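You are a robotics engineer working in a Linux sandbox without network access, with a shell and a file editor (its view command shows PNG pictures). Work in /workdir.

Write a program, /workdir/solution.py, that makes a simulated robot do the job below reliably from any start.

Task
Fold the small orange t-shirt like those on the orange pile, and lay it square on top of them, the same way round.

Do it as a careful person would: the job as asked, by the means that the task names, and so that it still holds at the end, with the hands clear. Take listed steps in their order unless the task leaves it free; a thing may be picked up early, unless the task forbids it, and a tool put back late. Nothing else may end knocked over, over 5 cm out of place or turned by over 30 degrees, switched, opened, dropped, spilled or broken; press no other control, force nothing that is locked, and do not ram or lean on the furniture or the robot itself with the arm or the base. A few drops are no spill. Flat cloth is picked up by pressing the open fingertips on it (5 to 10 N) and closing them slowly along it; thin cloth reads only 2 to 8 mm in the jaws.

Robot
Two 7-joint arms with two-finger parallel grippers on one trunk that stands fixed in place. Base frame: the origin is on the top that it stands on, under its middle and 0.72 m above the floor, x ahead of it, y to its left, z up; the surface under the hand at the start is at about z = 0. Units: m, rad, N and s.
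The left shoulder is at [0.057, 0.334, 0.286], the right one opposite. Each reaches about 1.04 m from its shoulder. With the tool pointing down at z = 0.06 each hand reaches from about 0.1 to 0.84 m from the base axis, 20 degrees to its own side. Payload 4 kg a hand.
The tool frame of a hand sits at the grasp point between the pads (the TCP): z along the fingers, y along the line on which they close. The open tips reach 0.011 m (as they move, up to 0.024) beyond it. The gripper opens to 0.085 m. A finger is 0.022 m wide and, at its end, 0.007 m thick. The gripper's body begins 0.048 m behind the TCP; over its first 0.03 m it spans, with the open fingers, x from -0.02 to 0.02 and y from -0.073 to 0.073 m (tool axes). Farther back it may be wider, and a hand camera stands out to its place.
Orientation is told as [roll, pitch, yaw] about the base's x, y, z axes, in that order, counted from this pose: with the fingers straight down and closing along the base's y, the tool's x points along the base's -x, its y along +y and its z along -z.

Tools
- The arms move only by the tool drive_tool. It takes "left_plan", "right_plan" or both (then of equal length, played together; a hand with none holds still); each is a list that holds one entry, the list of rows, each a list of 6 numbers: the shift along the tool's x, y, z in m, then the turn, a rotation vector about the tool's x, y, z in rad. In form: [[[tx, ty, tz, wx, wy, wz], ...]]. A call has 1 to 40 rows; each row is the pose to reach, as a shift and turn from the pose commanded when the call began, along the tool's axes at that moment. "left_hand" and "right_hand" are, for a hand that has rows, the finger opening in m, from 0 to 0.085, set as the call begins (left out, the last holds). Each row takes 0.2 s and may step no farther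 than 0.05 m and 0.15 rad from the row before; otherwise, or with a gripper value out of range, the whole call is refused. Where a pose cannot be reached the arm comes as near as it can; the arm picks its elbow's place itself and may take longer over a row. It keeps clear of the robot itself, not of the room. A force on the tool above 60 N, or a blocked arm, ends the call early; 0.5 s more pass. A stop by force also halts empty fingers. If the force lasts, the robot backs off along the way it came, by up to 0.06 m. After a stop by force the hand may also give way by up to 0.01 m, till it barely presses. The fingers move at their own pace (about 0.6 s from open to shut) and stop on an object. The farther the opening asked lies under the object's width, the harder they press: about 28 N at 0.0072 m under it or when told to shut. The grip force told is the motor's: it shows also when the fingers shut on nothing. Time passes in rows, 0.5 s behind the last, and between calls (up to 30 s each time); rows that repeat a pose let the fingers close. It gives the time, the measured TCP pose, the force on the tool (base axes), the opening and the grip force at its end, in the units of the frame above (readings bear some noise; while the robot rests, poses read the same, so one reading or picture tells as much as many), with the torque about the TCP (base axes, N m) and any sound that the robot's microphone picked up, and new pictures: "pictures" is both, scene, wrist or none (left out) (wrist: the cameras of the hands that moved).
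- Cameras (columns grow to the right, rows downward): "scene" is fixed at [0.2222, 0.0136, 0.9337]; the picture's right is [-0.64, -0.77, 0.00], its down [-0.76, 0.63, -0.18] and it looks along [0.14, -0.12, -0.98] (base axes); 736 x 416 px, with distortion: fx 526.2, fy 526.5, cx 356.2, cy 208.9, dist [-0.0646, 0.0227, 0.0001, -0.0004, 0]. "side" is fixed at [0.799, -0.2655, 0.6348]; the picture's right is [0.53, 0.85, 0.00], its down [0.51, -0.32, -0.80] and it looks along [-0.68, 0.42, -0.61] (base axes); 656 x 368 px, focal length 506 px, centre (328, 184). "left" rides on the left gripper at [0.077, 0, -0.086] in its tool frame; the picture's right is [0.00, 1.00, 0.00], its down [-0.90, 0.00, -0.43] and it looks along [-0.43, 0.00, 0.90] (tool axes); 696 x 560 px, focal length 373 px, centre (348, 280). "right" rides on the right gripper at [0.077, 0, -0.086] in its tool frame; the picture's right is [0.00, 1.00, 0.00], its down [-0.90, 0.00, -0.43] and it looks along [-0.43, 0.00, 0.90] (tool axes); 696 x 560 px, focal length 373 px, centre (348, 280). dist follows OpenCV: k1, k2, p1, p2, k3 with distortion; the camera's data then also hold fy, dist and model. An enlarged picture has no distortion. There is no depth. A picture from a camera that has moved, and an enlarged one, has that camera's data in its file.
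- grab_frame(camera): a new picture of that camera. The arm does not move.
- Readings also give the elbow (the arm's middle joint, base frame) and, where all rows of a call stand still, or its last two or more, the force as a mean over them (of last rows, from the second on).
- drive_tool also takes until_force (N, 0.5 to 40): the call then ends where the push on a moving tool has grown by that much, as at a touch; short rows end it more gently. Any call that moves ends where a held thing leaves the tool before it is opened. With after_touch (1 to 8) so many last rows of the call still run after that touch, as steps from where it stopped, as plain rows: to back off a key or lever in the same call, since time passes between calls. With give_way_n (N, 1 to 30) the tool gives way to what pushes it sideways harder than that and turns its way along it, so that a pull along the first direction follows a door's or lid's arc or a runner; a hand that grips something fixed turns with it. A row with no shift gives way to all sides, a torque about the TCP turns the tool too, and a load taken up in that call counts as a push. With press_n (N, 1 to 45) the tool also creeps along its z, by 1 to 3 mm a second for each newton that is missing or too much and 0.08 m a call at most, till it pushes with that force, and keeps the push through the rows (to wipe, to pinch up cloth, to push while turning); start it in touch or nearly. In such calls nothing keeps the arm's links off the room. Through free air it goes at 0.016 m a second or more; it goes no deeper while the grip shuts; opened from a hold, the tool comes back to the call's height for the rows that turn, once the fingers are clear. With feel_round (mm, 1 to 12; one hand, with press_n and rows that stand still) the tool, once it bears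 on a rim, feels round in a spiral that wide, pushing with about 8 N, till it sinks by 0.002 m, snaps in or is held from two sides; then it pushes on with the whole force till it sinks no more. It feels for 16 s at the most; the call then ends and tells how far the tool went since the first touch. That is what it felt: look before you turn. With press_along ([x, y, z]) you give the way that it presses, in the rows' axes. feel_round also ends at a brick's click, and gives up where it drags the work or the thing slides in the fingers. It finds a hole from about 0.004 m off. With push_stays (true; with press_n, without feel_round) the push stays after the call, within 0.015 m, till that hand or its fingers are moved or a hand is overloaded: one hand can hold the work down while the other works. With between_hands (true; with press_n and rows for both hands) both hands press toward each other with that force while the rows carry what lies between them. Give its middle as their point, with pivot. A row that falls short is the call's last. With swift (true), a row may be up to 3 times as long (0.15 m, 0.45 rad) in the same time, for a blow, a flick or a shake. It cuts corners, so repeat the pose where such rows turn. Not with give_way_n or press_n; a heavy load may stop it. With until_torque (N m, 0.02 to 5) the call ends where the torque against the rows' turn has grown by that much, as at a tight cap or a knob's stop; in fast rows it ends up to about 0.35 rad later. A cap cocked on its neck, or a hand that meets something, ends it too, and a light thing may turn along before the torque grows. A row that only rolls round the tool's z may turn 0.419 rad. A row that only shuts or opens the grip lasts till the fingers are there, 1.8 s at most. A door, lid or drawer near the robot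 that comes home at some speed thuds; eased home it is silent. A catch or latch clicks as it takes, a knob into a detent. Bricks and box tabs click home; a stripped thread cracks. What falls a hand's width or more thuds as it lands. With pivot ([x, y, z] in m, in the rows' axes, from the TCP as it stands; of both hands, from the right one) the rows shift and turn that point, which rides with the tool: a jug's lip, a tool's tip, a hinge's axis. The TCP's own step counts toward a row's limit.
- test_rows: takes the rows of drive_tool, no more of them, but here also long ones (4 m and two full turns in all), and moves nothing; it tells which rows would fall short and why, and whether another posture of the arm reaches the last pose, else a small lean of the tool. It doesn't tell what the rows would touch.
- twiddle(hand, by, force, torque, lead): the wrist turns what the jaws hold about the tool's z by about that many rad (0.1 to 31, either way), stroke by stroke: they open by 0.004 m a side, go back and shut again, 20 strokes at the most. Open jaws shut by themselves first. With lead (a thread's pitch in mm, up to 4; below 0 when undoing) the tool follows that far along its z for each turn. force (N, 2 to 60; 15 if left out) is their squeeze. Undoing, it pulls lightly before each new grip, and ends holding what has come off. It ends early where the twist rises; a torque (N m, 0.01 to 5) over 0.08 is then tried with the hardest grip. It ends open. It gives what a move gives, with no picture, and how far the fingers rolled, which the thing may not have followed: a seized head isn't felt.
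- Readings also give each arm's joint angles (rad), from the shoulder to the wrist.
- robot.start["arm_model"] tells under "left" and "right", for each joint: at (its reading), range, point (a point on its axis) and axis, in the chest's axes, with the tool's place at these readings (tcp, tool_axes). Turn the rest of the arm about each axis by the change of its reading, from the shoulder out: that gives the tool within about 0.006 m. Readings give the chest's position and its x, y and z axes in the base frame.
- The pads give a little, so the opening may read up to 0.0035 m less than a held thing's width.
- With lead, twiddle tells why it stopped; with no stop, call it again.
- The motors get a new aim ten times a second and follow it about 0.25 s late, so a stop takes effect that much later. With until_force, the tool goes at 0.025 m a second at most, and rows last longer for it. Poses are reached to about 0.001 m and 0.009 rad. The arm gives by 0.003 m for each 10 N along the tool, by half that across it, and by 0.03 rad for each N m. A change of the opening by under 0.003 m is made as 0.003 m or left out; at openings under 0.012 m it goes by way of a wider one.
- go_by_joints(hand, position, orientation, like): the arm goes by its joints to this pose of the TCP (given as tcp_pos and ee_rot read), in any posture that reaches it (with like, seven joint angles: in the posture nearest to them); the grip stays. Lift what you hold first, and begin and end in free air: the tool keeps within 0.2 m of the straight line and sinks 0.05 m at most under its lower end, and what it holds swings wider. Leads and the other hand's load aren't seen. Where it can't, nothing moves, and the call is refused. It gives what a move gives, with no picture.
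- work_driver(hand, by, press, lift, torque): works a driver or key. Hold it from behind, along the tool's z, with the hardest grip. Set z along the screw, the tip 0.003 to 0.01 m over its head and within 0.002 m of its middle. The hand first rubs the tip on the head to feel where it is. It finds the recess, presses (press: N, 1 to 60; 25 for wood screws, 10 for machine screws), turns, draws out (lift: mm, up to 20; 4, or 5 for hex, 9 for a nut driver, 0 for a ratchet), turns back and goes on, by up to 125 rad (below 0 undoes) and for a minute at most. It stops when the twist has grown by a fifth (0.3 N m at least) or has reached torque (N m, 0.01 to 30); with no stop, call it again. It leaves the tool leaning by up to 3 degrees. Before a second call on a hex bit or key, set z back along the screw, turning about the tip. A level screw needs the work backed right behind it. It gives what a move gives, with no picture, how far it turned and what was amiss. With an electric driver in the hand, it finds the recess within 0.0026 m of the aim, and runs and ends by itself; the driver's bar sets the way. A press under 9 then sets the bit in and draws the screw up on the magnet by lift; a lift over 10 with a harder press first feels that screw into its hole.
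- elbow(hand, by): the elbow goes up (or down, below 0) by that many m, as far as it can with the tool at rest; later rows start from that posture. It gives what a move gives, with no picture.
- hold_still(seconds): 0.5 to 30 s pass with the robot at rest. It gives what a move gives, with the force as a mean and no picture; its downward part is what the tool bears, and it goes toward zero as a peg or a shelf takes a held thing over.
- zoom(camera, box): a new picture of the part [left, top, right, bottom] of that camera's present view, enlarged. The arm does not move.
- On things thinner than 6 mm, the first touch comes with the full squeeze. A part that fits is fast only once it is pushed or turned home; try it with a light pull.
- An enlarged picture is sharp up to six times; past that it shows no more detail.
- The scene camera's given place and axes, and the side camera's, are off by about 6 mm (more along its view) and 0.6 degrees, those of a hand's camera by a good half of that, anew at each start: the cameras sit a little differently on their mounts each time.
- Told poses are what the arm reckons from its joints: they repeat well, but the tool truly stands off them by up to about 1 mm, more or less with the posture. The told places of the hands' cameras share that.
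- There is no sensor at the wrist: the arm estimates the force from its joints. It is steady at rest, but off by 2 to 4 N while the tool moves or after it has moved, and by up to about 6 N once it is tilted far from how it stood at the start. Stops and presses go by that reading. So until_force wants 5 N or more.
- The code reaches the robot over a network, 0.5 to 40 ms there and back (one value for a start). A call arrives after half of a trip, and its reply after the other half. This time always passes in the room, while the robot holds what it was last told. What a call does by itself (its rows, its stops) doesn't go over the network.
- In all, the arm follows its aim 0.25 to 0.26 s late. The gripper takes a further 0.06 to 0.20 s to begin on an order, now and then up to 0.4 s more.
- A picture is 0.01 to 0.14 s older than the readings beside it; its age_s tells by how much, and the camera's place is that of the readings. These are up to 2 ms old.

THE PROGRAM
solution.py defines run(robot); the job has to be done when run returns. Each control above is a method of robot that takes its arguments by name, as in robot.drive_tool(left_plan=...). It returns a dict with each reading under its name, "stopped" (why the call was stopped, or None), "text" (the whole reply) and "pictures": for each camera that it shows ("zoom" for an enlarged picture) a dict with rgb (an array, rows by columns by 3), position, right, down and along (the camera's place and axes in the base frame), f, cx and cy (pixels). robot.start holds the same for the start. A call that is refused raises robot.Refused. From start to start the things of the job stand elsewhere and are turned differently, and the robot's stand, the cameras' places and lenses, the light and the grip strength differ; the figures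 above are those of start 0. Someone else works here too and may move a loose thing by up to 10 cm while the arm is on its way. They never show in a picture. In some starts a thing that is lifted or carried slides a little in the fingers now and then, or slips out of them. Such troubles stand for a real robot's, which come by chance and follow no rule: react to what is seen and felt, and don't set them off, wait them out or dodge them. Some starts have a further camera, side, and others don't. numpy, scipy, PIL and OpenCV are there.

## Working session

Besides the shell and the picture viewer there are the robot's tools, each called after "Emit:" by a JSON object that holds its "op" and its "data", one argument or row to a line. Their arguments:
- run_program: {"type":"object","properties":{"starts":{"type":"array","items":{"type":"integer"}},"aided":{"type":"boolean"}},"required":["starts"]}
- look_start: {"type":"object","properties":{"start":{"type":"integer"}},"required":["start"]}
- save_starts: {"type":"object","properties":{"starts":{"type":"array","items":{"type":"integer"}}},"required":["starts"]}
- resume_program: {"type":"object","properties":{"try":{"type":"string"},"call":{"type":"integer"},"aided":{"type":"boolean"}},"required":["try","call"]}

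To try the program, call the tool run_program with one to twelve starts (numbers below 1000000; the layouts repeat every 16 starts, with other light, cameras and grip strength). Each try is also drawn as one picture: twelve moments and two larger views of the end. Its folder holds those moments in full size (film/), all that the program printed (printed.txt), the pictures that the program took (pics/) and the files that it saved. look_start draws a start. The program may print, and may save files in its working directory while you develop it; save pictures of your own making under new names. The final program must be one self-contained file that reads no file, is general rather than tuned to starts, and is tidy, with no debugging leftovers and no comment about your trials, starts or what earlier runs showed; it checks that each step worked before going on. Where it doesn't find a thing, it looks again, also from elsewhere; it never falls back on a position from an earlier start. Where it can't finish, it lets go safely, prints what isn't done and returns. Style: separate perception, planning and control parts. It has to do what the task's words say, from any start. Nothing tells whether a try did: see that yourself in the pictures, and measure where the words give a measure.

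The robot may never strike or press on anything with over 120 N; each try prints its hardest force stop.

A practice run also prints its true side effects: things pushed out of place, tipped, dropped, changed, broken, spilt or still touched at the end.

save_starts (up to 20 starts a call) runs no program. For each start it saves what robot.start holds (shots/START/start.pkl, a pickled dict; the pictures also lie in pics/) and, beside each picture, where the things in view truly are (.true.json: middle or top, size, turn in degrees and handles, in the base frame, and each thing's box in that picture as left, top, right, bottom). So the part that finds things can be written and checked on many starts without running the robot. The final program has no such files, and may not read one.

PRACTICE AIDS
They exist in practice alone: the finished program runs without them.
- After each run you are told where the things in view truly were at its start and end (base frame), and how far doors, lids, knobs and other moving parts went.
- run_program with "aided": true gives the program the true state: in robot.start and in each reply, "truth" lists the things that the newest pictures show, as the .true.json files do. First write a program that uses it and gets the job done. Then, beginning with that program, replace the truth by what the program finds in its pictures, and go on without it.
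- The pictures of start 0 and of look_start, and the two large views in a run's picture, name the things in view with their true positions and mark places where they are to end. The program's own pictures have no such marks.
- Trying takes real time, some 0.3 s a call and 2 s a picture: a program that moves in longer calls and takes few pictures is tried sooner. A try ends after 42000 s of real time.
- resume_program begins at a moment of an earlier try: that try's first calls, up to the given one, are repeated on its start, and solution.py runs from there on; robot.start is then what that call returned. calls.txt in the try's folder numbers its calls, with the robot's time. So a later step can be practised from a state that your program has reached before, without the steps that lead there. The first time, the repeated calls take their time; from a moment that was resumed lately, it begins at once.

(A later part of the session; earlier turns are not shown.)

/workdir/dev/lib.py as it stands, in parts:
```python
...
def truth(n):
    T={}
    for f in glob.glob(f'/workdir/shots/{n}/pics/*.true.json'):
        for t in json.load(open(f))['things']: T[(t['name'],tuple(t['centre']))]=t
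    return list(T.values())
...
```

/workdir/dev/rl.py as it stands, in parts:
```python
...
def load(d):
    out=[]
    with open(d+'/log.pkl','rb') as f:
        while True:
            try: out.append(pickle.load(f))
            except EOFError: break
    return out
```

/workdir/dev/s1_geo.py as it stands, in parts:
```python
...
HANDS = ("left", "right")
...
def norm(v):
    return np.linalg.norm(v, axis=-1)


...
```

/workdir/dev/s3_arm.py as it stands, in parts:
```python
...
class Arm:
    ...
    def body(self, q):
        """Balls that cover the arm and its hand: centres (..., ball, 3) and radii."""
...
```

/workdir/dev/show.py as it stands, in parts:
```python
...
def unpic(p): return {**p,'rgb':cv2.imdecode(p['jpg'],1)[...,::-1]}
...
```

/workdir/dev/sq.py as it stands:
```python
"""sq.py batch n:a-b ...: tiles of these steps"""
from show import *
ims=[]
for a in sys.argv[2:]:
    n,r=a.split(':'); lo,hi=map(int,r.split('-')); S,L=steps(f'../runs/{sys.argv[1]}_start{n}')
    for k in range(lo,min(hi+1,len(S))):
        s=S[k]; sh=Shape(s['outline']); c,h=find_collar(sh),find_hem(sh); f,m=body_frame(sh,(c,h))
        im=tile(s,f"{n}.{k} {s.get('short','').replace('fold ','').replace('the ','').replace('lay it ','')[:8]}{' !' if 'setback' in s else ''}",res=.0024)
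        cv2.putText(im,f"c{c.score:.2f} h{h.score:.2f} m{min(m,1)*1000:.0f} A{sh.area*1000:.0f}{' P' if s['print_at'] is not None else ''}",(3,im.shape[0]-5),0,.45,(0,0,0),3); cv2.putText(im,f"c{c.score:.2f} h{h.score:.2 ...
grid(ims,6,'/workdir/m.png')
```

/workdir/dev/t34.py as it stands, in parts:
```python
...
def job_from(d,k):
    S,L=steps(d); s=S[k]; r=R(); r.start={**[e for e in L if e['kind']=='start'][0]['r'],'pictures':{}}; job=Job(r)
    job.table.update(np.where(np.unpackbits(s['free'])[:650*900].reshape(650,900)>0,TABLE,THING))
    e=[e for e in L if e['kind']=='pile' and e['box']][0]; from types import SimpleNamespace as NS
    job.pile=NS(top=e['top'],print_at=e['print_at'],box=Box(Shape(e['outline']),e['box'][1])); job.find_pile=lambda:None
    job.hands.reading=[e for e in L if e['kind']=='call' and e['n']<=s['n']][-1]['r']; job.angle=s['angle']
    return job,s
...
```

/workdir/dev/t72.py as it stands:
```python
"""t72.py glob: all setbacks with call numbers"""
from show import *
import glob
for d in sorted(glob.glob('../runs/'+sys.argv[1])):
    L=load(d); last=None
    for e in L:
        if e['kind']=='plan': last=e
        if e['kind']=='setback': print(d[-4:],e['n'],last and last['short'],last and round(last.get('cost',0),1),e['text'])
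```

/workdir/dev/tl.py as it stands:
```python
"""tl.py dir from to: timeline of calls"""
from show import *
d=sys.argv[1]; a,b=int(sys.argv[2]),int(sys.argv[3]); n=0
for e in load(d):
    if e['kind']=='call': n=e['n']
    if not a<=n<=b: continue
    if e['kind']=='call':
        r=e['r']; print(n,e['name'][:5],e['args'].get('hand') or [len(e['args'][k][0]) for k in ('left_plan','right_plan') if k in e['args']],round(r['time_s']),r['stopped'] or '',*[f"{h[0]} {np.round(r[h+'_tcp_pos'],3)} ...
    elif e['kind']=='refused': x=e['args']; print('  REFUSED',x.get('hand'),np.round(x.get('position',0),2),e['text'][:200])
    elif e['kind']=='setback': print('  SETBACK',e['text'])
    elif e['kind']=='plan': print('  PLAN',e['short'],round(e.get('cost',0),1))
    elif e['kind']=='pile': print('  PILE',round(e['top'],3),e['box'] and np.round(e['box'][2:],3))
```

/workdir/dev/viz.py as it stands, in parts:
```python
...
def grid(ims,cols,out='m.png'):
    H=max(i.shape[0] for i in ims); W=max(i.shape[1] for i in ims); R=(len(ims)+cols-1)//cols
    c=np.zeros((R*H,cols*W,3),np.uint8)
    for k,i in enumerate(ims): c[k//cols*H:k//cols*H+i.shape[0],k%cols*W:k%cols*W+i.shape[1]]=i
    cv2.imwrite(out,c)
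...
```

Emit:
{"op": "run_program", "data": {
  "starts": [1297,1298,1300,1301,1302,1304,1305,1308,1309,1310,1317,1333],
  "aided": false
}}

```text
start 1297: the program ran to its end; ended at 479 s after 137 calls; force stops 0; side effects: none; picture: runs/022_start1297/film.png
truly, at the start (base frame, m): small orange t-shirt middle [0.411, -0.03, 0.026], its own corners (two of the hem, then the upper outer ends) [[0.393, -0.022, 0.001], [0.424, -0.082, 0.001], [0.443, -0.119, 0.005], [0.35, 0.049, 0.001]], the middle of its top edge [0.403, -0.144, 0.001], 24% lying open; grey returns basket middle [0.435, -0.4, 0.025], turned 90.0 degrees; folded orange t-shirt middle [0.457, 0.317, 0.031], turned 91.0 degrees; folded orange t-shirt middle [0.447, 0.313, 0.01], turned 88.0 degrees; clothes brush middle [0.265, 0.4, 0.015], turned 96.0 degrees
truly, at the end (base frame, m): small orange t-shirt middle [0.461, 0.324, 0.056], its own corners (two of the hem, then the upper outer ends) [[0.392, 0.308, 0.051], [0.391, 0.367, 0.048], [0.397, 0.34, 0.057], [0.439, 0.293, 0.057]], the middle of its top edge [0.338, 0.314, 0.037], 28% lying open; clothes brush middle [0.265, 0.4, 0.015], turned 96.0 degrees; folded orange t-shirt middle [0.457, 0.317, 0.031], turned 91.0 degrees; folded orange t-shirt middle [0.447, 0.313, 0.01], turned 88.0 degrees
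tip | tip | ends | tip | ends | collar | S | S | H | T | p 7 and -24, l 5, o 11, s 3, turned 0 | DONE

start 1298: the program ran to its end; ended at 1388 s after 398 calls; force stops 2, the hardest at 60 N; side effects: none; picture: runs/022_start1298/film.png
truly, at the start (base frame, m): small orange t-shirt middle [0.257, 0.065, 0.026], its own corners (two of the hem, then the upper outer ends) [[0.238, 0.066, 0.001], [0.288, 0.022, 0.001], [0.32, -0.006, 0.005], [0.171, 0.115, 0.001]], the middle of its top edge [0.293, -0.044, 0.001], 24% lying open; folded orange t-shirt middle [0.425, 0.42, 0.031], turned 93.0 degrees; folded orange t-shirt middle [0.415, 0.414, 0.01], turned 90.0 degrees; grey returns basket middle [0.385, -0.3, 0.025], turned 90.0 degrees; clothes brush middle [0.215, 0.5, 0.015], turned 96.0 degrees
truly, at the end (base frame, m): small orange t-shirt middle [0.435, 0.409, 0.055], its own corners (two of the hem, then the upper outer ends) [[0.357, 0.398, 0.045], [0.364, 0.452, 0.054], [0.399, 0.374, 0.062], [0.409, 0.405, 0.055]], the middle of its top edge [0.311, 0.41, 0.043], 29% lying open; folded orange t-shirt middle [0.425, 0.42, 0.031], turned 93.0 degrees; grey returns basket middle [0.391, -0.31, 0.025], turned 91.0 degrees; folded orange t-shirt middle [0.415, 0.414, 0.01], turned 90.0 degrees; clothes brush middle [0.215, 0.5, 0.015], turned 96.0 degrees
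tip | tip | ends | collar | hem | S | S | tip | tip | ends | collar | hem | S | S | H | ! pinch caught too little cloth | H | ! fingers did not get down to the cloth | H | ! fingers did not get down to the cloth | H | ! pinch caught too little cloth | tip | ends | tip | tip | ends | collar | hem | hem | hem | hem | tip | ends | collar | S | S | H | T | p 9 and -12, l 13, o 16, s 5, turned 1 | DONE

start 1300: the program ran to its end; ended at 523 s after 145 calls; force stops 0; side effects: none; picture: runs/022_start1300/film.png
truly, at the start (base frame, m): small orange t-shirt middle [0.374, 0.043, 0.026], its own corners (two of the hem, then the upper outer ends) [[0.358, 0.053, 0.001], [0.38, -0.01, 0.001], [0.395, -0.05, 0.005], [0.323, 0.128, 0.001]], the middle of its top edge [0.353, -0.07, 0.001], 24% lying open; folded orange t-shirt middle [0.46, 0.425, 0.031], turned 81.0 degrees; folded orange t-shirt middle [0.45, 0.428, 0.01], turned 78.0 degrees; grey returns basket middle [0.435, -0.4, 0.025], turned 90.0 degrees; clothes brush middle [0.265, 0.4, 0.015], turned 96.0 degrees
truly, at the end (base frame, m): small orange t-shirt middle [0.465, 0.423, 0.055], its own corners (two of the hem, then the upper outer ends) [[0.384, 0.416, 0.05], [0.393, 0.476, 0.048], [0.441, 0.472, 0.053], [0.423, 0.372, 0.053]], the middle of its top edge [0.343, 0.422, 0.041], 29% lying open; grey returns basket middle [0.435, -0.4, 0.025], turned 90.0 degrees; folded orange t-shirt middle [0.46, 0.425, 0.031], turned 81.0 degrees; folded orange t-shirt middle [0.45, 0.428, 0.01], turned 78.0 degrees; clothes brush middle [0.265, 0.4, 0.015], turned 96.0 degrees
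tip | tip | ends | tip | ends | collar | hem | S | S | H | T | p 11 and -4, l 5, o 6, s 8, turned 1 | DONE

start 1301: the program ran to its end; ended at 503 s after 130 calls; force stops 0; side effects: none; picture: runs/022_start1301/film.png
truly, at the start (base frame, m): small orange t-shirt middle [0.078, -0.176, 0.026], its own corners (two of the hem, then the upper outer ends) [[0.096, -0.173, 0.001], [0.039, -0.139, 0.001], [0.002, -0.118, 0.005], [0.171, -0.209, 0.001]], the middle of its top edge [0.022, -0.075, 0.001], 24% lying open; clothes brush middle [0.449, -0.4, 0.015], turned -39.0 degrees; folded orange t-shirt middle [0.221, -0.466, 0.031], turned -47.0 degrees; folded orange t-shirt middle [0.227, -0.458, 0.01], turned -50.0 degrees
truly, at the end (base frame, m): small orange t-shirt middle [0.21, -0.465, 0.057], its own corners (two of the hem, then the upper outer ends) [[0.249, -0.381, 0.052], [0.281, -0.425, 0.055], [0.239, -0.429, 0.052], [0.169, -0.411, 0.05]], the middle of its top edge [0.298, -0.38, 0.042], 28% lying open; folded orange t-shirt middle [0.221, -0.466, 0.031], turned -47.0 degrees; folded orange t-shirt middle [0.227, -0.458, 0.01], turned -50.0 degrees; clothes brush middle [0.449, -0.4, 0.015], turned -39.0 degrees
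tip | tip | ends | hem | hem | collar | S | S | H | T | p 4 and -1, l 9, o 11, s 5, turned 1 | DONE

start 1302: the program ran to its end; ended at 387 s after 114 calls; force stops 0; side effects: none; picture: runs/022_start1302/film.png
truly, at the start (base frame, m): small orange t-shirt middle [0.286, 0.016, 0.026], its own corners (two of the hem, then the upper outer ends) [[0.267, 0.02, 0.001], [0.309, -0.032, 0.001], [0.336, -0.065, 0.005], [0.21, 0.08, 0.001]], the middle of its top edge [0.302, -0.098, 0.001], 24% lying open; folded orange t-shirt middle [0.425, 0.356, 0.031], turned 100.0 degrees; folded orange t-shirt middle [0.414, 0.344, 0.01], turned 97.0 degrees; grey returns basket middle [0.385, -0.35, 0.025], turned 90.0 degrees; clothes brush middle [0.215, 0.45, 0.015], turned 96.0 degrees
truly, at the end (base frame, m): small orange t-shirt middle [0.429, 0.356, 0.054], its own corners (two of the hem, then the upper outer ends) [[0.363, 0.292, 0.049], [0.348, 0.366, 0.049], [0.378, 0.342, 0.063], [0.399, 0.293, 0.052]], the middle of its top edge [0.31, 0.334, 0.041], 29% lying open; grey returns basket middle [0.385, -0.35, 0.025], turned 90.0 degrees; folded orange t-shirt middle [0.425, 0.356, 0.031], turned 100.0 degrees; folded orange t-shirt middle [0.414, 0.344, 0.01], turned 97.0 degrees
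tip | tip | ends | collar | hem | S | S | H | T | p -9 and -4, l 12, o 11, s 11, turned 2 | DONE

start 1304: the program ran to its end; ended at 461 s after 134 calls; force stops 0; side effects: none; picture: runs/022_start1304/film.png
truly, at the start (base frame, m): small orange t-shirt middle [0.41, 0.103, 0.026], its own corners (two of the hem, then the upper outer ends) [[0.392, 0.105, 0.001], [0.438, 0.057, 0.001], [0.467, 0.027, 0.005], [0.329, 0.16, 0.001]], the middle of its top edge [0.436, -0.009, 0.001], 24% lying open; folded orange t-shirt middle [0.459, 0.359, 0.031], turned 82.0 degrees; folded orange t-shirt middle [0.449, 0.363, 0.01], turned 80.0 degrees; clothes brush middle [0.265, 0.5, 0.015], turned 96.0 degrees; grey returns basket middle [0.435, -0.3, 0.025], turned 90.0 degrees
truly, at the end (base frame, m): small orange t-shirt middle [0.468, 0.364, 0.055], its own corners (two of the hem, then the upper outer ends) [[0.381, 0.338, 0.052], [0.384, 0.411, 0.046], [0.426, 0.399, 0.055], [0.422, 0.328, 0.051]], the middle of its top edge [0.352, 0.38, 0.043], 30% lying open; folded orange t-shirt middle [0.459, 0.359, 0.031], turned 82.0 degrees; folded orange t-shirt middle [0.449, 0.363, 0.01], turned 80.0 degrees; grey returns basket middle [0.435, -0.3, 0.025], turned 90.0 degrees
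tip | tip | ends | collar | collar | hem | S | S | H | T | p -7 and 8, l 13, o 10, s 7, turned 1 | DONE

start 1305: the program ran to its end; ended at 439 s after 121 calls; force stops 0; side effects: none; picture: runs/022_start1305/film.png
truly, at the start (base frame, m): small orange t-shirt middle [0.299, 0.028, 0.026], its own corners (two of the hem, then the upper outer ends) [[0.282, 0.034, 0.001], [0.317, -0.023, 0.001], [0.339, -0.059, 0.005], [0.232, 0.101, 0.001]], the middle of its top edge [0.302, -0.087, 0.001], 24% lying open; folded orange t-shirt middle [0.379, 0.429, 0.031], turned 82.0 degrees; folded orange t-shirt middle [0.369, 0.433, 0.01], turned 79.0 degrees; grey returns basket middle [0.335, -0.4, 0.025], turned 90.0 degrees; clothes brush middle [0.165, 0.4, 0.015], turned 96.0 degrees
truly, at the end (base frame, m): small orange t-shirt middle [0.38, 0.43, 0.057], its own corners (two of the hem, then the upper outer ends) [[0.288, 0.396, 0.046], [0.306, 0.484, 0.051], [0.361, 0.475, 0.07], [0.317, 0.435, 0.058]], the middle of its top edge [0.267, 0.453, 0.042], 28% lying open; grey returns basket middle [0.335, -0.4, 0.025], turned 90.0 degrees; folded orange t-shirt middle [0.379, 0.429, 0.031], turned 82.0 degrees; folded orange t-shirt middle [0.369, 0.433, 0.01], turned 79.0 degrees; clothes brush middle [0.165, 0.4, 0.015], turned 96.0 degrees
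tip | tip | ends | hem | hem | S | S | H | T | p 1 and -6, l 12, o 9, s 8, turned 2 | DONE

start 1308: the program ran to its end; ended at 591 s after 158 calls; force stops 0; side effects: none; picture: runs/022_start1308/film.png
truly, at the start (base frame, m): small orange t-shirt middle [0.315, 0.042, 0.026], its own corners (two of the hem, then the upper outer ends) [[0.298, 0.05, 0.001], [0.327, -0.011, 0.001], [0.345, -0.049, 0.005], [0.256, 0.121, 0.001]], the middle of its top edge [0.305, -0.073, 0.001], 24% lying open; folded orange t-shirt middle [0.462, 0.392, 0.031], turned 108.0 degrees; folded orange t-shirt middle [0.453, 0.381, 0.01], turned 105.0 degrees; clothes brush middle [0.265, 0.4, 0.015], turned 96.0 degrees; grey returns basket middle [0.435, -0.4, 0.025], turned 90.0 degrees
truly, at the end (base frame, m): small orange t-shirt middle [0.471, 0.389, 0.055], its own corners (two of the hem, then the upper outer ends) [[0.405, 0.348, 0.049], [0.378, 0.409, 0.049], [0.432, 0.378, 0.056], [0.409, 0.38, 0.062]], the middle of its top edge [0.352, 0.353, 0.044], 30% lying open; grey returns basket middle [0.435, -0.4, 0.025], turned 90.0 degrees; folded orange t-shirt middle [0.462, 0.392, 0.031], turned 108.0 degrees; folded orange t-shirt middle [0.453, 0.381, 0.01], turned 105.0 degrees; clothes brush middle [0.265, 0.4, 0.015], turned 96.0 degrees
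tip | tip | ends | collar | hem | ! arms did not get through | hem | hem | collar | S | S | H | T | p 4 and 0, l 13, o 13, s 5, turned 1 | DONE

start 1309: the program ran to its end; ended at 625 s after 184 calls; force stops 0; side effects: none; picture: runs/022_start1309/film.png
truly, at the start (base frame, m): small orange t-shirt middle [0.347, -0.033, 0.026], its own corners (two of the hem, then the upper outer ends) [[0.329, -0.028, 0.001], [0.366, -0.084, 0.001], [0.389, -0.118, 0.005], [0.277, 0.037, 0.001]], the middle of its top edge [0.353, -0.148, 0.001], 24% lying open; folded orange t-shirt middle [0.47, 0.376, 0.031], turned 84.0 degrees; folded orange t-shirt middle [0.46, 0.379, 0.01], turned 81.0 degrees; grey returns basket middle [0.435, -0.4, 0.025], turned 90.0 degrees; clothes brush middle [0.265, 0.4, 0.015], turned 96.0 degrees
truly, at the end (base frame, m): small orange t-shirt middle [0.47, 0.378, 0.056], its own corners (two of the hem, then the upper outer ends) [[0.389, 0.359, 0.054], [0.391, 0.438, 0.047], [0.416, 0.382, 0.059], [0.448, 0.395, 0.072]], the middle of its top edge [0.355, 0.389, 0.04], 28% lying open; grey returns basket middle [0.435, -0.4, 0.025], turned 90.0 degrees; folded orange t-shirt middle [0.47, 0.376, 0.031], turned 84.0 degrees; folded orange t-shirt middle [0.46, 0.379, 0.01], turned 81.0 degrees; clothes brush middle [0.265, 0.4, 0.015], turned 96.0 degrees
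tip | tip | ends | tip | ! pinch caught too little cloth | tip | ends | hem | collar | hem | collar | S | S | H | T | p 7 and -5, l -3, o 2, s 6, turned 1 | DONE

start 1310: the program ran to its end; ended at 364 s after 107 calls; force stops 0; side effects: none; picture: runs/022_start1310/film.png
truly, at the start (base frame, m): small orange t-shirt middle [0.302, 0.05, 0.026], its own corners (two of the hem, then the upper outer ends) [[0.283, 0.05, 0.001], [0.334, 0.007, 0.001], [0.366, -0.02, 0.005], [0.215, 0.098, 0.001]], the middle of its top edge [0.34, -0.059, 0.001], 24% lying open; folded orange t-shirt middle [0.406, 0.399, 0.031], turned 101.0 degrees; folded orange t-shirt middle [0.395, 0.387, 0.01], turned 98.0 degrees; grey returns basket middle [0.385, -0.35, 0.025], turned 90.0 degrees; clothes brush middle [0.215, 0.45, 0.015], turned 96.0 degrees
truly, at the end (base frame, m): small orange t-shirt middle [0.404, 0.402, 0.054], its own corners (two of the hem, then the upper outer ends) [[0.326, 0.343, 0.055], [0.313, 0.426, 0.047], [0.349, 0.36, 0.053], [0.368, 0.401, 0.052]], the middle of its top edge [0.289, 0.388, 0.041], 28% lying open; grey returns basket middle [0.385, -0.35, 0.025], turned 90.0 degrees; folded orange t-shirt middle [0.406, 0.399, 0.031], turned 101.0 degrees; folded orange t-shirt middle [0.395, 0.387, 0.01], turned 98.0 degrees; clothes brush middle [0.215, 0.45, 0.015], turned 96.0 degrees
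tip | tip | ends | collar | S | S | H | T | p -2 and -7, l 13, o 17, s 8, turned 0 | DONE

start 1317: the program ran to its end; ended at 468 s after 128 calls; force stops 0; side effects: none; picture: runs/022_start1317/film.png
truly, at the start (base frame, m): small orange t-shirt middle [0.078, -0.176, 0.026], its own corners (two of the hem, then the upper outer ends) [[0.096, -0.173, 0.001], [0.039, -0.139, 0.001], [0.002, -0.118, 0.005], [0.171, -0.209, 0.001]], the middle of its top edge [0.022, -0.075, 0.001], 24% lying open; clothes brush middle [0.449, -0.4, 0.015], turned -39.0 degrees; folded orange t-shirt middle [0.221, -0.466, 0.031], turned -47.0 degrees; folded orange t-shirt middle [0.227, -0.458, 0.01], turned -50.0 degrees
truly, at the end (base frame, m): small orange t-shirt middle [0.213, -0.478, 0.056], its own corners (two of the hem, then the upper outer ends) [[0.259, -0.414, 0.051], [0.298, -0.438, 0.046], [0.271, -0.485, 0.054], [0.203, -0.448, 0.05]], the middle of its top edge [0.303, -0.399, 0.043], 27% lying open; folded orange t-shirt middle [0.221, -0.466, 0.031], turned -47.0 degrees; folded orange t-shirt middle [0.227, -0.458, 0.01], turned -50.0 degrees; clothes brush middle [0.449, -0.4, 0.015], turned -39.0 degrees
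tip | tip | ends | collar | hem | S | S | H | T | p -4 and 1, l 2, o 3, s 4, turned 0 | DONE

start 1333: the program ran to its end; ended at 492 s after 139 calls; force stops 0; side effects: none; picture: runs/022_start1333/film.png
truly, at the start (base frame, m): small orange t-shirt middle [0.078, -0.176, 0.026], its own corners (two of the hem, then the upper outer ends) [[0.096, -0.173, 0.001], [0.039, -0.139, 0.001], [0.002, -0.118, 0.005], [0.171, -0.209, 0.001]], the middle of its top edge [0.022, -0.075, 0.001], 24% lying open; clothes brush middle [0.449, -0.4, 0.015], turned -39.0 degrees; folded orange t-shirt middle [0.221, -0.466, 0.031], turned -47.0 degrees; folded orange t-shirt middle [0.227, -0.458, 0.01], turned -50.0 degrees; leaflet middle [0.83, -0.726, 0.153], turned -45.0 degrees
truly, at the end (base frame, m): small orange t-shirt middle [0.209, -0.465, 0.056], its own corners (two of the hem, then the upper outer ends) [[0.256, -0.384, 0.05], [0.29, -0.421, 0.05], [0.204, -0.424, 0.062], [0.219, -0.436, 0.065]], the middle of its top edge [0.288, -0.381, 0.043], 26% lying open; folded orange t-shirt middle [0.221, -0.466, 0.031], turned -47.0 degrees; folded orange t-shirt middle [0.227, -0.458, 0.01], turned -50.0 degrees; clothes brush middle [0.449, -0.4, 0.015], turned -39.0 degrees
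tip | tip | ends | tip | ends | collar | S | S | H | T | p 7 and -2, l -1, o 4, s 4, turned 3 | DONE
```

```bash
cd /workdir/dev; export OMP_NUM_THREADS=1 OPENBLAS_NUM_THREADS=1; python t36.py 022 1297 1298 1300 1301 1302 1304 1305 1308 1309 1310 1317 1333; python t72.py '022*'
```

```text
1298 169 fold the hem up 11.1 the pinch caught too little cloth
1298 177 fold the hem up 8.2 the fingers did not get down to the cloth
1298 186 fold the hem up 9.2 the fingers did not get down to the cloth
1298 195 fold the hem up 9.2 the pinch caught too little cloth
1308 67 hem 27.6 the arms did not get through
1309 50 tip 0.5 the pinch caught too little cloth
```

View /workdir/m.png

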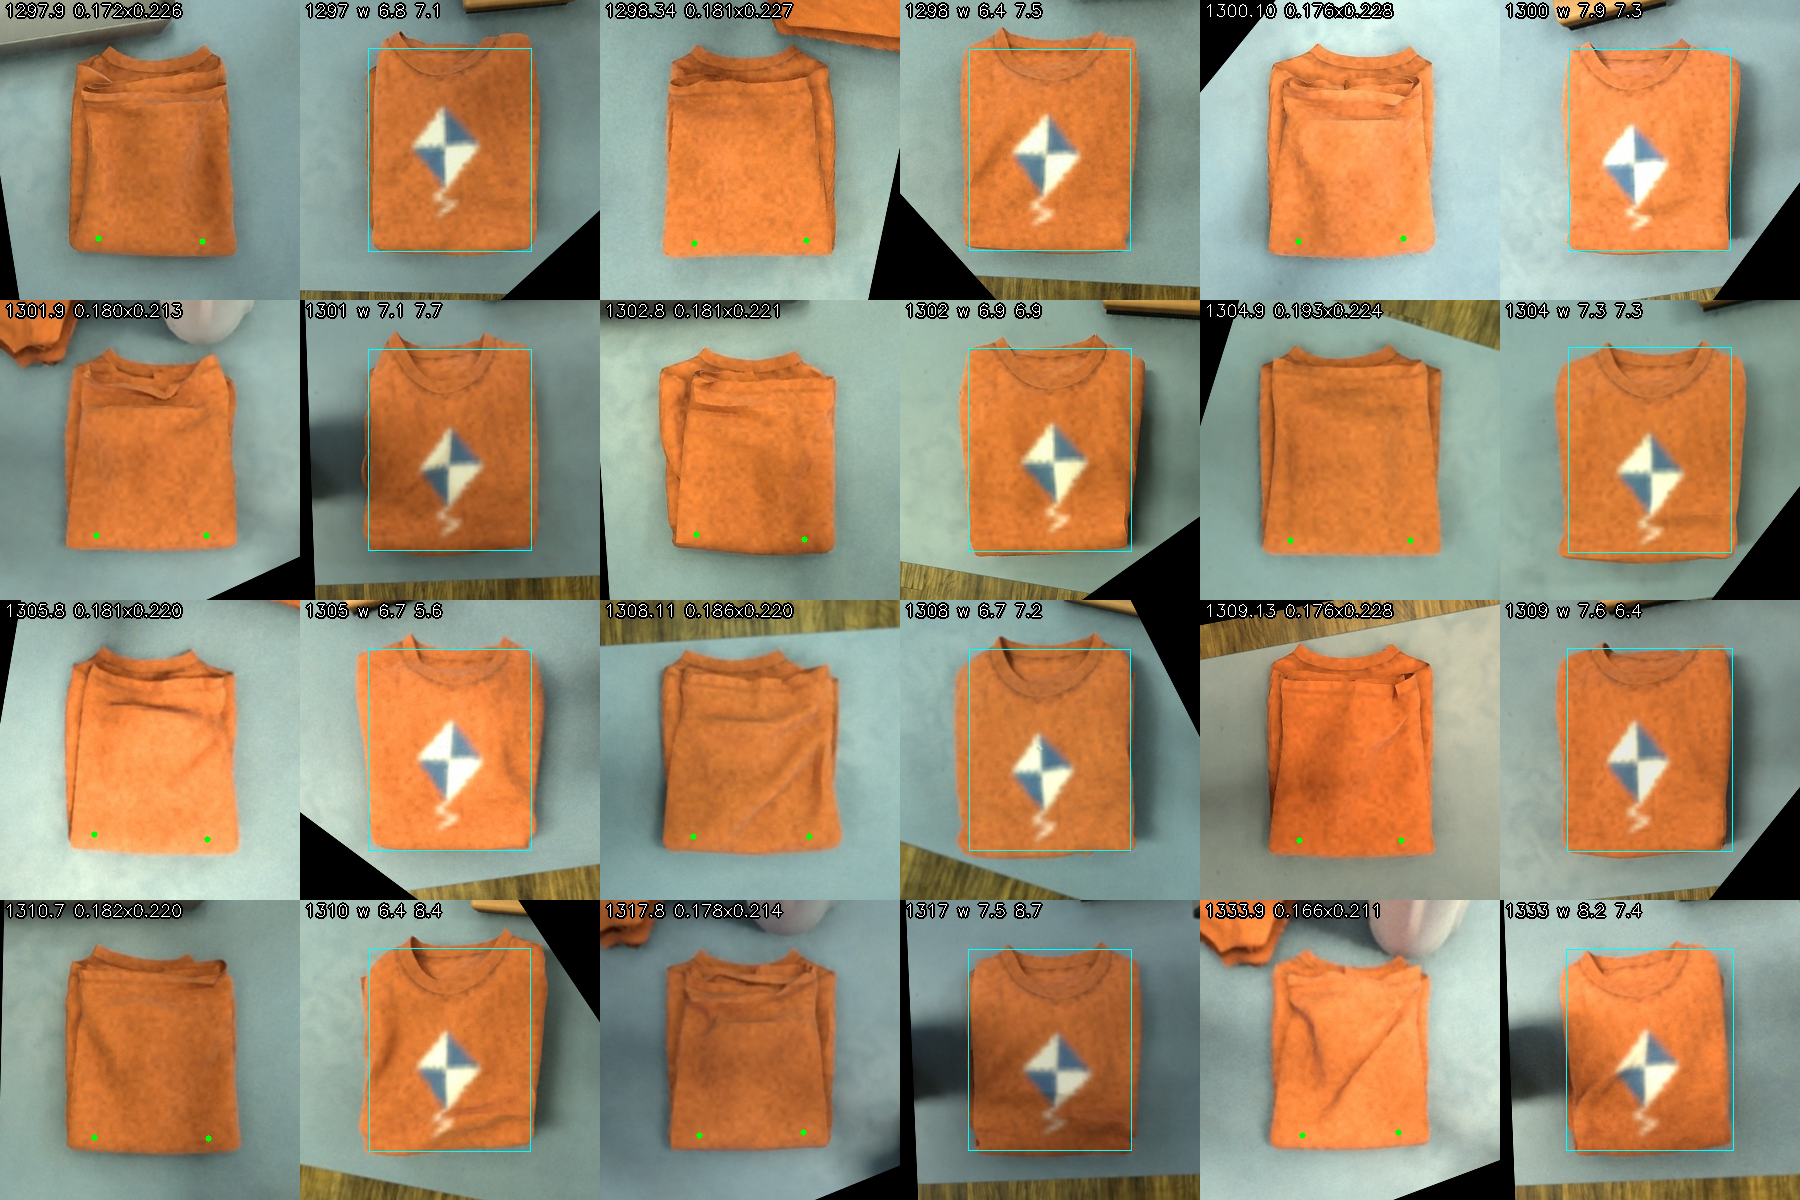

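```bash
cd /workdir/dev; export OMP_NUM_THREADS=1 OPENBLAS_NUM_THREADS=1; python sq.py 022 1298:3-8 1298:11-19 1298:23-31; python tl.py ../runs/022_start1298 160 197
```

```text
160 drive [8, 8] 567  l [0.321 0.144 0.187] w24 r [ 0.348 -0.152  0.176] w24
161 go_by left 571  l [0.352 0.455 0.304] w24 r [ 0.348 -0.152  0.176] w24
162 go_by right 574  l [0.352 0.455 0.304] w24 r [0.351 0.011 0.473] w24
163 drive [1] 576  l [0.352 0.455 0.304] w24 r [0.351 0.011 0.473] w85 right
  PLAN fold the hem up 11.1
164 go_by right 587  l [0.352 0.455 0.304] w24 r [ 0.464 -0.221  0.173] w85
165 go_by left 592  l [ 0.203 -0.124  0.174] w24 r [ 0.464 -0.22   0.174] w85
166 drive [2, 2] 593  l [ 0.262 -0.176  0.174] w32 r [ 0.404 -0.167  0.173] w32 right left
167 drive [6, 6] 595  l [ 0.262 -0.178  0.034] w32 r [ 0.404 -0.166  0.03 ] w32
168 drive [2, 2] 596  l [ 0.261 -0.179  0.033] w0 r [ 0.405 -0.166  0.029] w2
169 drive [6, 6] 599  l [ 0.262 -0.177  0.174] w24 r [ 0.404 -0.167  0.173] w24
  SETBACK the pinch caught too little cloth
170 go_by right 602  l [ 0.262 -0.177  0.174] w24 r [ 0.351 -0.456  0.304] w24
171 go_by left 608  l [0.316 0.044 0.473] w24 r [ 0.352 -0.455  0.304] w24
172 drive [1] 610  l [0.315 0.044 0.474] w85 r [ 0.352 -0.455  0.304] w24 left
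  PLAN fold the hem up 8.2
173 go_by left 621  l [ 0.198 -0.127  0.174] w85 r [ 0.352 -0.455  0.304] w24
174 go_by right 624  l [ 0.198 -0.127  0.174] w85 r [ 0.465 -0.215  0.174] w24
175 drive [2, 2] 625  l [ 0.258 -0.179  0.174] w32 r [ 0.404 -0.164  0.174] w32 right left
176 drive [6, 6] 627 stopped in row 5 (left hand): the force on the tool passed its limit at 60 N (the readings are from after the stop); the commanded pose is now the measured one l [ 0.258 -0.178  0.068] w32 r [ 0.404 -0.164  0.065] w32
177 drive [5, 5] 629  l [ 0.258 -0.179  0.175] w24 r [ 0.405 -0.164  0.174] w24
  SETBACK the fingers did not get down to the cloth
178 go_by right 632  l [ 0.258 -0.178  0.174] w24 r [ 0.352 -0.455  0.304] w24
179 go_by left 636  l [0.352 0.454 0.304] w24 r [ 0.352 -0.455  0.304] w24
180 go_by right 639  l [0.352 0.454 0.304] w24 r [0.304 0.02  0.473] w24
181 drive [1] 640  l [0.352 0.454 0.304] w24 r [0.304 0.02  0.473] w85 right
  PLAN fold the hem up 9.2
182 go_by right 645  l [0.352 0.454 0.304] w24 r [ 0.458 -0.214  0.174] w85
183 go_by left 649  l [ 0.207 -0.128  0.174] w24 r [ 0.458 -0.214  0.174] w85
184 drive [3, 3] 650  l [ 0.26  -0.175  0.172] w32 r [ 0.399 -0.164  0.174] w33 right left
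185 drive [6, 6] 652 stopped in row 6 (left hand): the force on the tool passed its limit at 60 N (the readings are from after the stop); the commanded pose is now the measured one l [ 0.26  -0.172  0.029] w32 r [ 0.399 -0.163  0.03 ] w33
186 drive [6, 6] 659  l [ 0.26  -0.172  0.172] w24 r [ 0.399 -0.164  0.174] w24
  SETBACK the fingers did not get down to the cloth
187 go_by left 665  l [0.352 0.455 0.305] w24 r [ 0.399 -0.164  0.174] w24
188 go_by right 667  l [0.352 0.454 0.304] w24 r [0.304 0.019 0.473] w24
189 drive [1] 669  l [0.352 0.454 0.304] w24 r [0.304 0.019 0.473] w85 right
  PLAN fold the hem up 9.2
190 go_by right 676  l [0.352 0.454 0.304] w24 r [ 0.484 -0.159  0.173] w85
191 go_by left 681  l [ 0.181 -0.181  0.174] w24 r [ 0.484 -0.158  0.174] w85
192 drive [2, 2] 683  l [ 0.26  -0.177  0.174] w32 r [ 0.404 -0.165  0.174] w32 right left
193 drive [6, 6] 685  l [ 0.26  -0.179  0.035] w32 r [ 0.404 -0.165  0.028] w33
194 drive [2, 2] 686  l [ 0.26  -0.178  0.027] w0 r [ 0.404 -0.163  0.027] w3
195 drive [6, 6] 689  l [ 0.26  -0.176  0.174] w24 r [ 0.404 -0.165  0.173] w24
  SETBACK the pinch caught too little cloth
196 go_by right 692  l [ 0.259 -0.177  0.174] w24 r [ 0.352 -0.455  0.304] w24
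197 go_by left 696  l [0.352 0.455 0.304] w24 r [ 0.352 -0.455  0.304] w24
```

View /workdir/m.png

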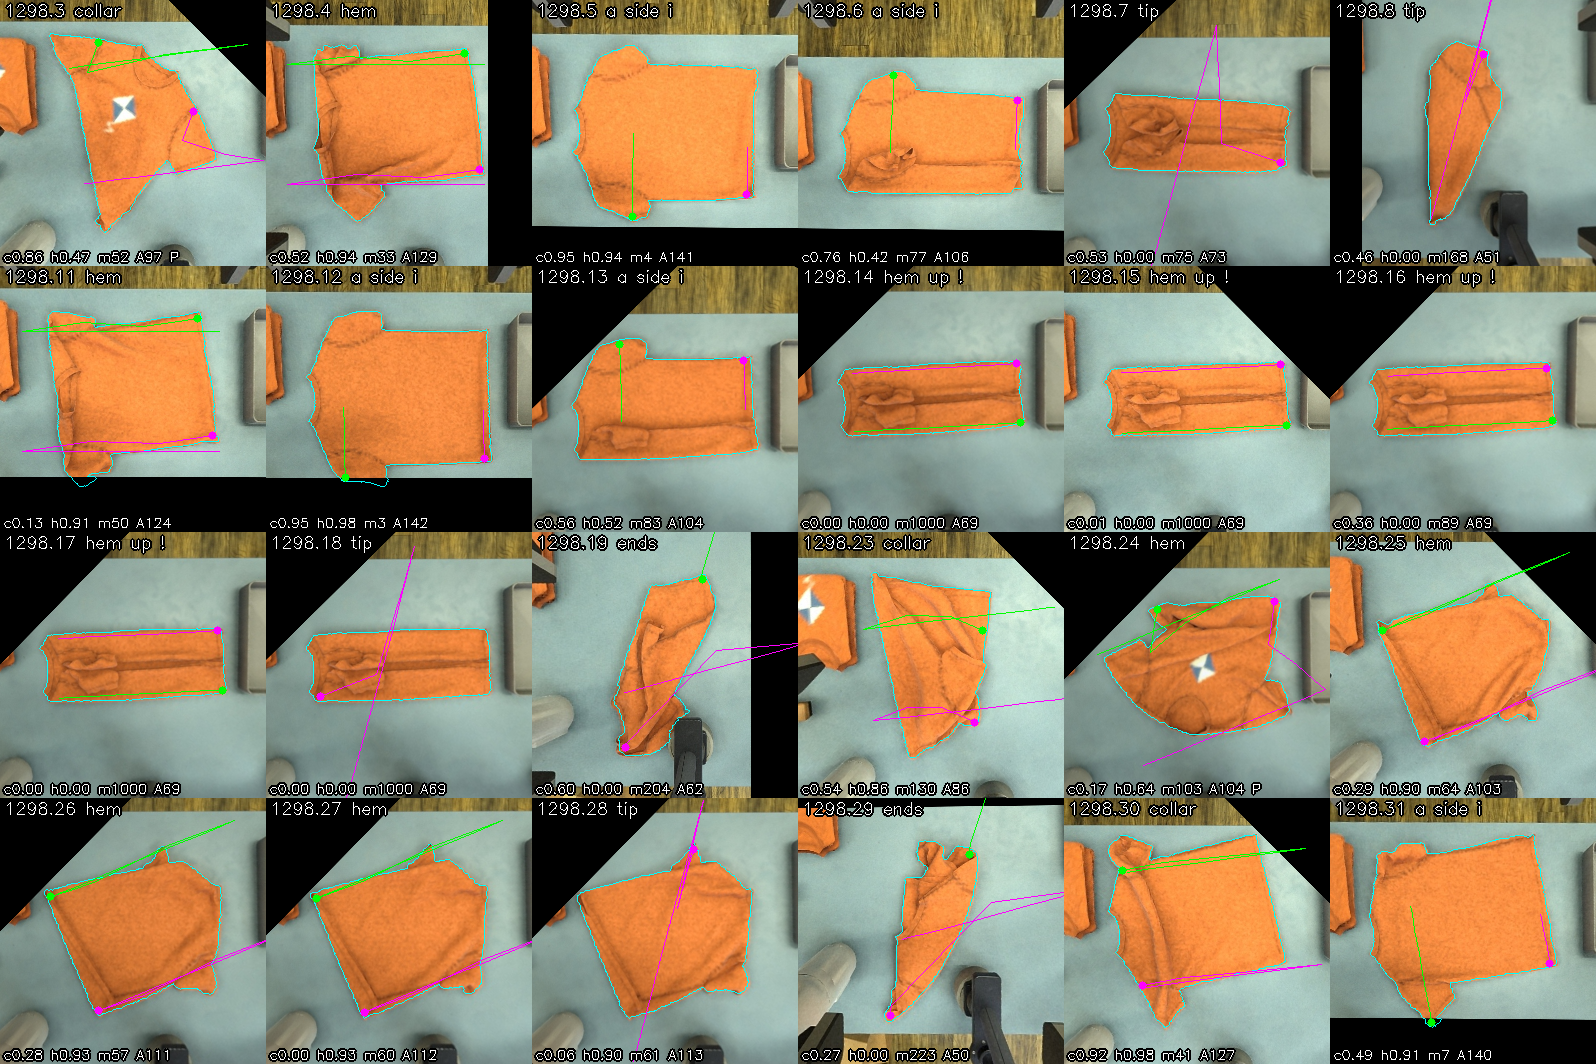

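```bash
cd /workdir/dev; export OMP_NUM_THREADS=1 OPENBLAS_NUM_THREADS=1; cat > t93.py <<'E'
from t34 import *
d='../runs/022_start1298'; L=load(d); job,s=job_from(d,15); P=job.planner; ims=[]
for e in L:
    if e['kind']=='call' and e['n'] in (166,167,168,175,176,184,185,192,193,194):
        r=e['r']; J={h:np.array(r[h+'_joint angles']) for h in HANDS}; B={h:P.arms[h].body(J[h]) for h in HANDS}
        G=norm(B['left'][0][:,None]-B['right'][0][None])-B['left'][1][:,None]-B['right'][1]
        print(e['n'],*[f"{h[0]} F{np.round(r[h+'_wrist_force']).astype(int).tolist()} T{np.round(r[h+'_wrist_torque'],1).tolist()} rot{np.round(r[h+'_ee_rot'],2).tolist()}" for h in HANDS],'gap %.3f'%G.min(),np.unravel_index(G.argmin(),G.shape))
        if e['n'] in (175,192):
            for h in HANDS: ims.append(np.ascontiguousarray(unpic(e['pics'][h])['rgb'][...,::-1]))
grid(ims,2,'/workdir/m.png')
print([t for t in truth(2) if 'basket' in t['name']][:1])
E
python t93.py
```

```text
166 l F[-1, 2, 0] T[-0.2, 0.1, -0.3] rot[0.0, -0.06, -0.34] r F[1, 1, 0] T[-0.1, 0.1, -0.1] rot[0.0, -0.0, 2.8] gap 0.025 (np.int64(7), np.int64(6))
167 l F[0, 6, 16] T[-0.4, 0.2, -0.0] rot[-0.02, -0.07, -0.34] r F[-1, 2, 17] T[-0.7, 0.2, -0.1] rot[0.01, 0.01, 2.8] gap 0.045 (np.int64(6), np.int64(6))
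168 l F[-3, 2, 12] T[-0.4, -0.1, -0.2] rot[-0.01, -0.07, -0.34] r F[-2, 3, 11] T[-0.5, -0.0, -0.1] rot[0.0, 0.01, 2.8] gap 0.045 (np.int64(6), np.int64(6))
175 l F[-1, 2, 2] T[-0.1, 0.4, -0.2] rot[0.0, -0.06, 0.05] r F[1, 3, 0] T[-0.3, 0.2, -0.1] rot[-0.0, -0.0, -3.09] gap 0.030 (np.int64(7), np.int64(6))Traceback (most recent call last):
  File "/workdir/dev/t93.py", line 9, in <module>
    for h in HANDS: ims.append(np.ascontiguousarray(unpic(e['pics'][h])['rgb'][...,::-1]))
                                                    ^^^^^
NameError: name 'unpic' is not defined. Did you mean: 'unit'?
```

View /workdir/m.png

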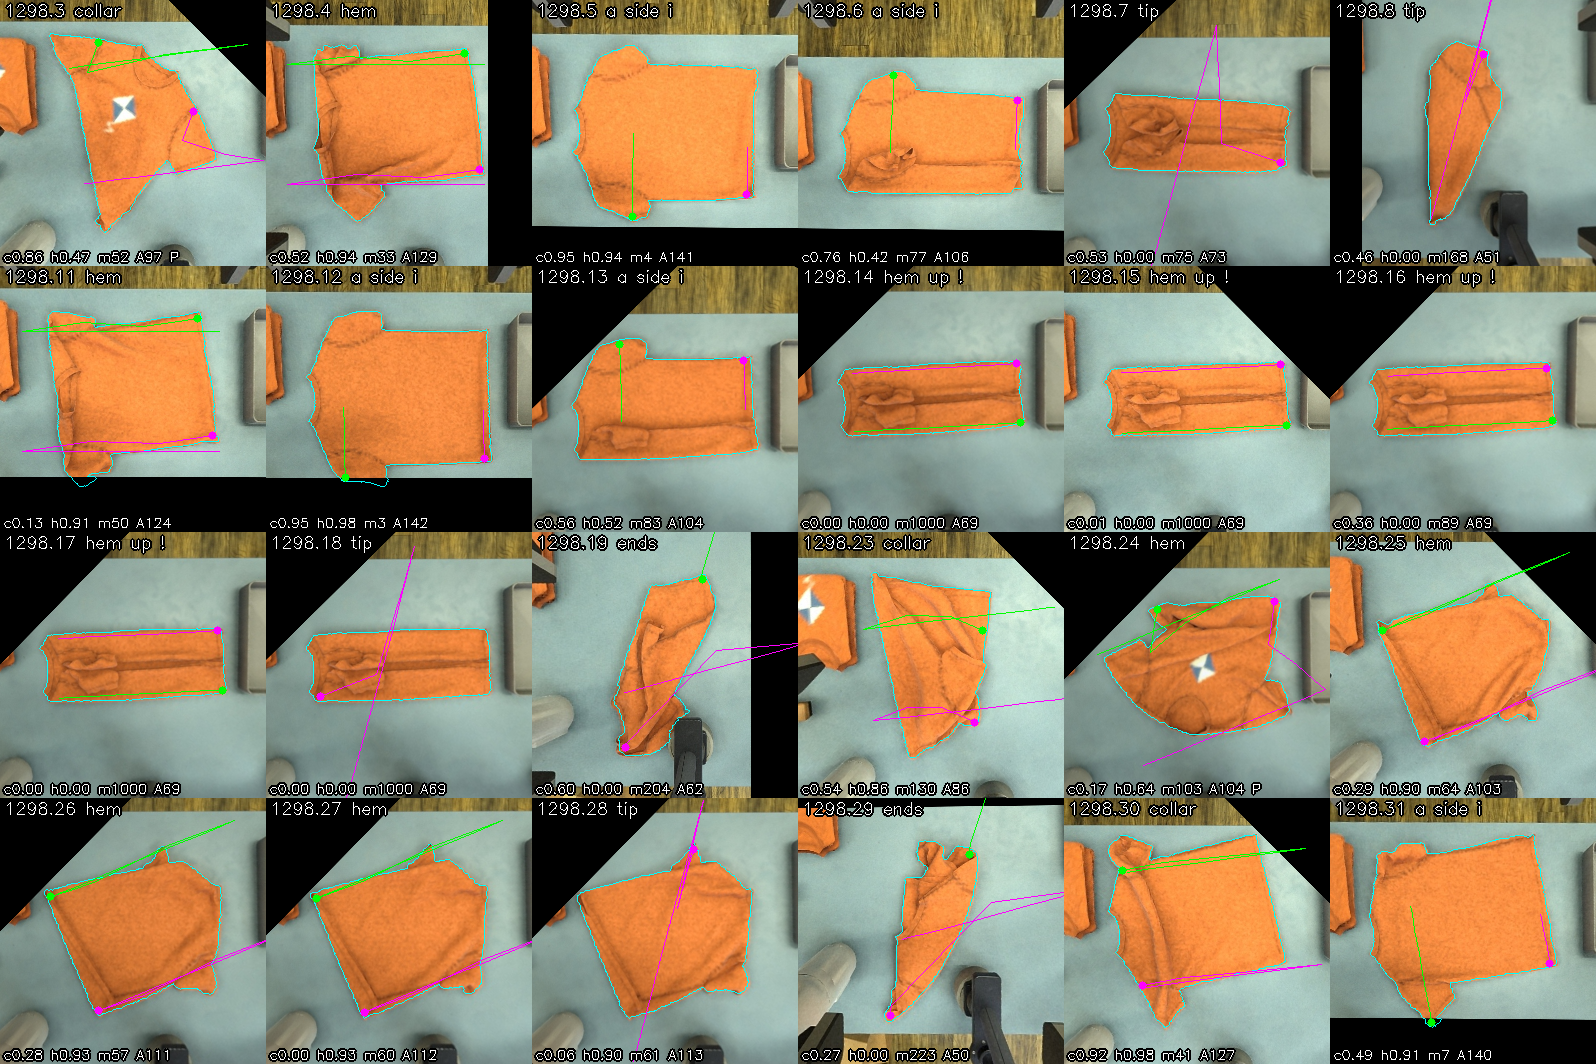

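```bash
cd /workdir/dev; export OMP_NUM_THREADS=1 OPENBLAS_NUM_THREADS=1; sed -i '1a from show import unpic' t93.py; sed -i "s/grid(ims,2,/ims=[cv2.resize(i,None,fx=.6,fy=.6,interpolation=cv2.INTER_AREA) for i in ims]; grid(ims,4,/" t93.py; python t93.py | tail -8
```

```text
175 l F[-1, 2, 2] T[-0.1, 0.4, -0.2] rot[0.0, -0.06, 0.05] r F[1, 3, 0] T[-0.3, 0.2, -0.1] rot[-0.0, -0.0, -3.09] gap 0.030 (np.int64(7), np.int64(6))
176 l F[0, 2, 1] T[-0.3, 0.1, -0.2] rot[0.0, -0.06, 0.05] r F[-1, 2, 2] T[-0.1, -0.2, -0.0] rot[0.0, -0.01, -3.09] gap 0.046 (np.int64(6), np.int64(6))
184 l F[-1, 1, 0] T[-0.4, -0.0, -0.2] rot[0.0, -0.42, -0.35] r F[-2, 0, 2] T[0.1, -0.3, -0.1] rot[0.0, -0.12, 2.79] gap 0.094 (np.int64(11), np.int64(11))
185 l F[-1, 0, 2] T[-0.0, 0.2, -0.3] rot[0.0, -0.42, -0.35] r F[0, 2, 1] T[-0.2, 0.1, -0.1] rot[0.0, -0.12, 2.79] gap 0.095 (np.int64(13), np.int64(13))
192 l F[0, 1, 1] T[-0.2, -0.1, -0.0] rot[-0.0, -0.06, 0.05] r F[0, 1, -1] T[-0.1, -0.0, -0.0] rot[0.0, 0.0, -3.09] gap 0.035 (np.int64(7), np.int64(6))
193 l F[-2, 5, 19] T[-0.6, -0.2, -0.2] rot[-0.02, -0.07, 0.05] r F[-2, -1, 14] T[-0.1, -0.0, -0.1] rot[0.01, 0.0, -3.1] gap 0.048 (np.int64(6), np.int64(7))
194 l F[-1, 1, 5] T[-0.3, -0.1, -0.2] rot[-0.0, -0.06, 0.05] r F[0, 3, 7] T[-0.1, -0.1, -0.2] rot[-0.0, -0.0, -3.09] gap 0.046 (np.int64(6), np.int64(7))
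[{'name': 'grey returns basket', 'centre': [0.385, -0.3, 0.025], 'size': [0.19, 0.25, 0.05], 'yaw': 90.0, 'tilt': 0, 'foot_top_z': [0.0, 0.05]}]
```

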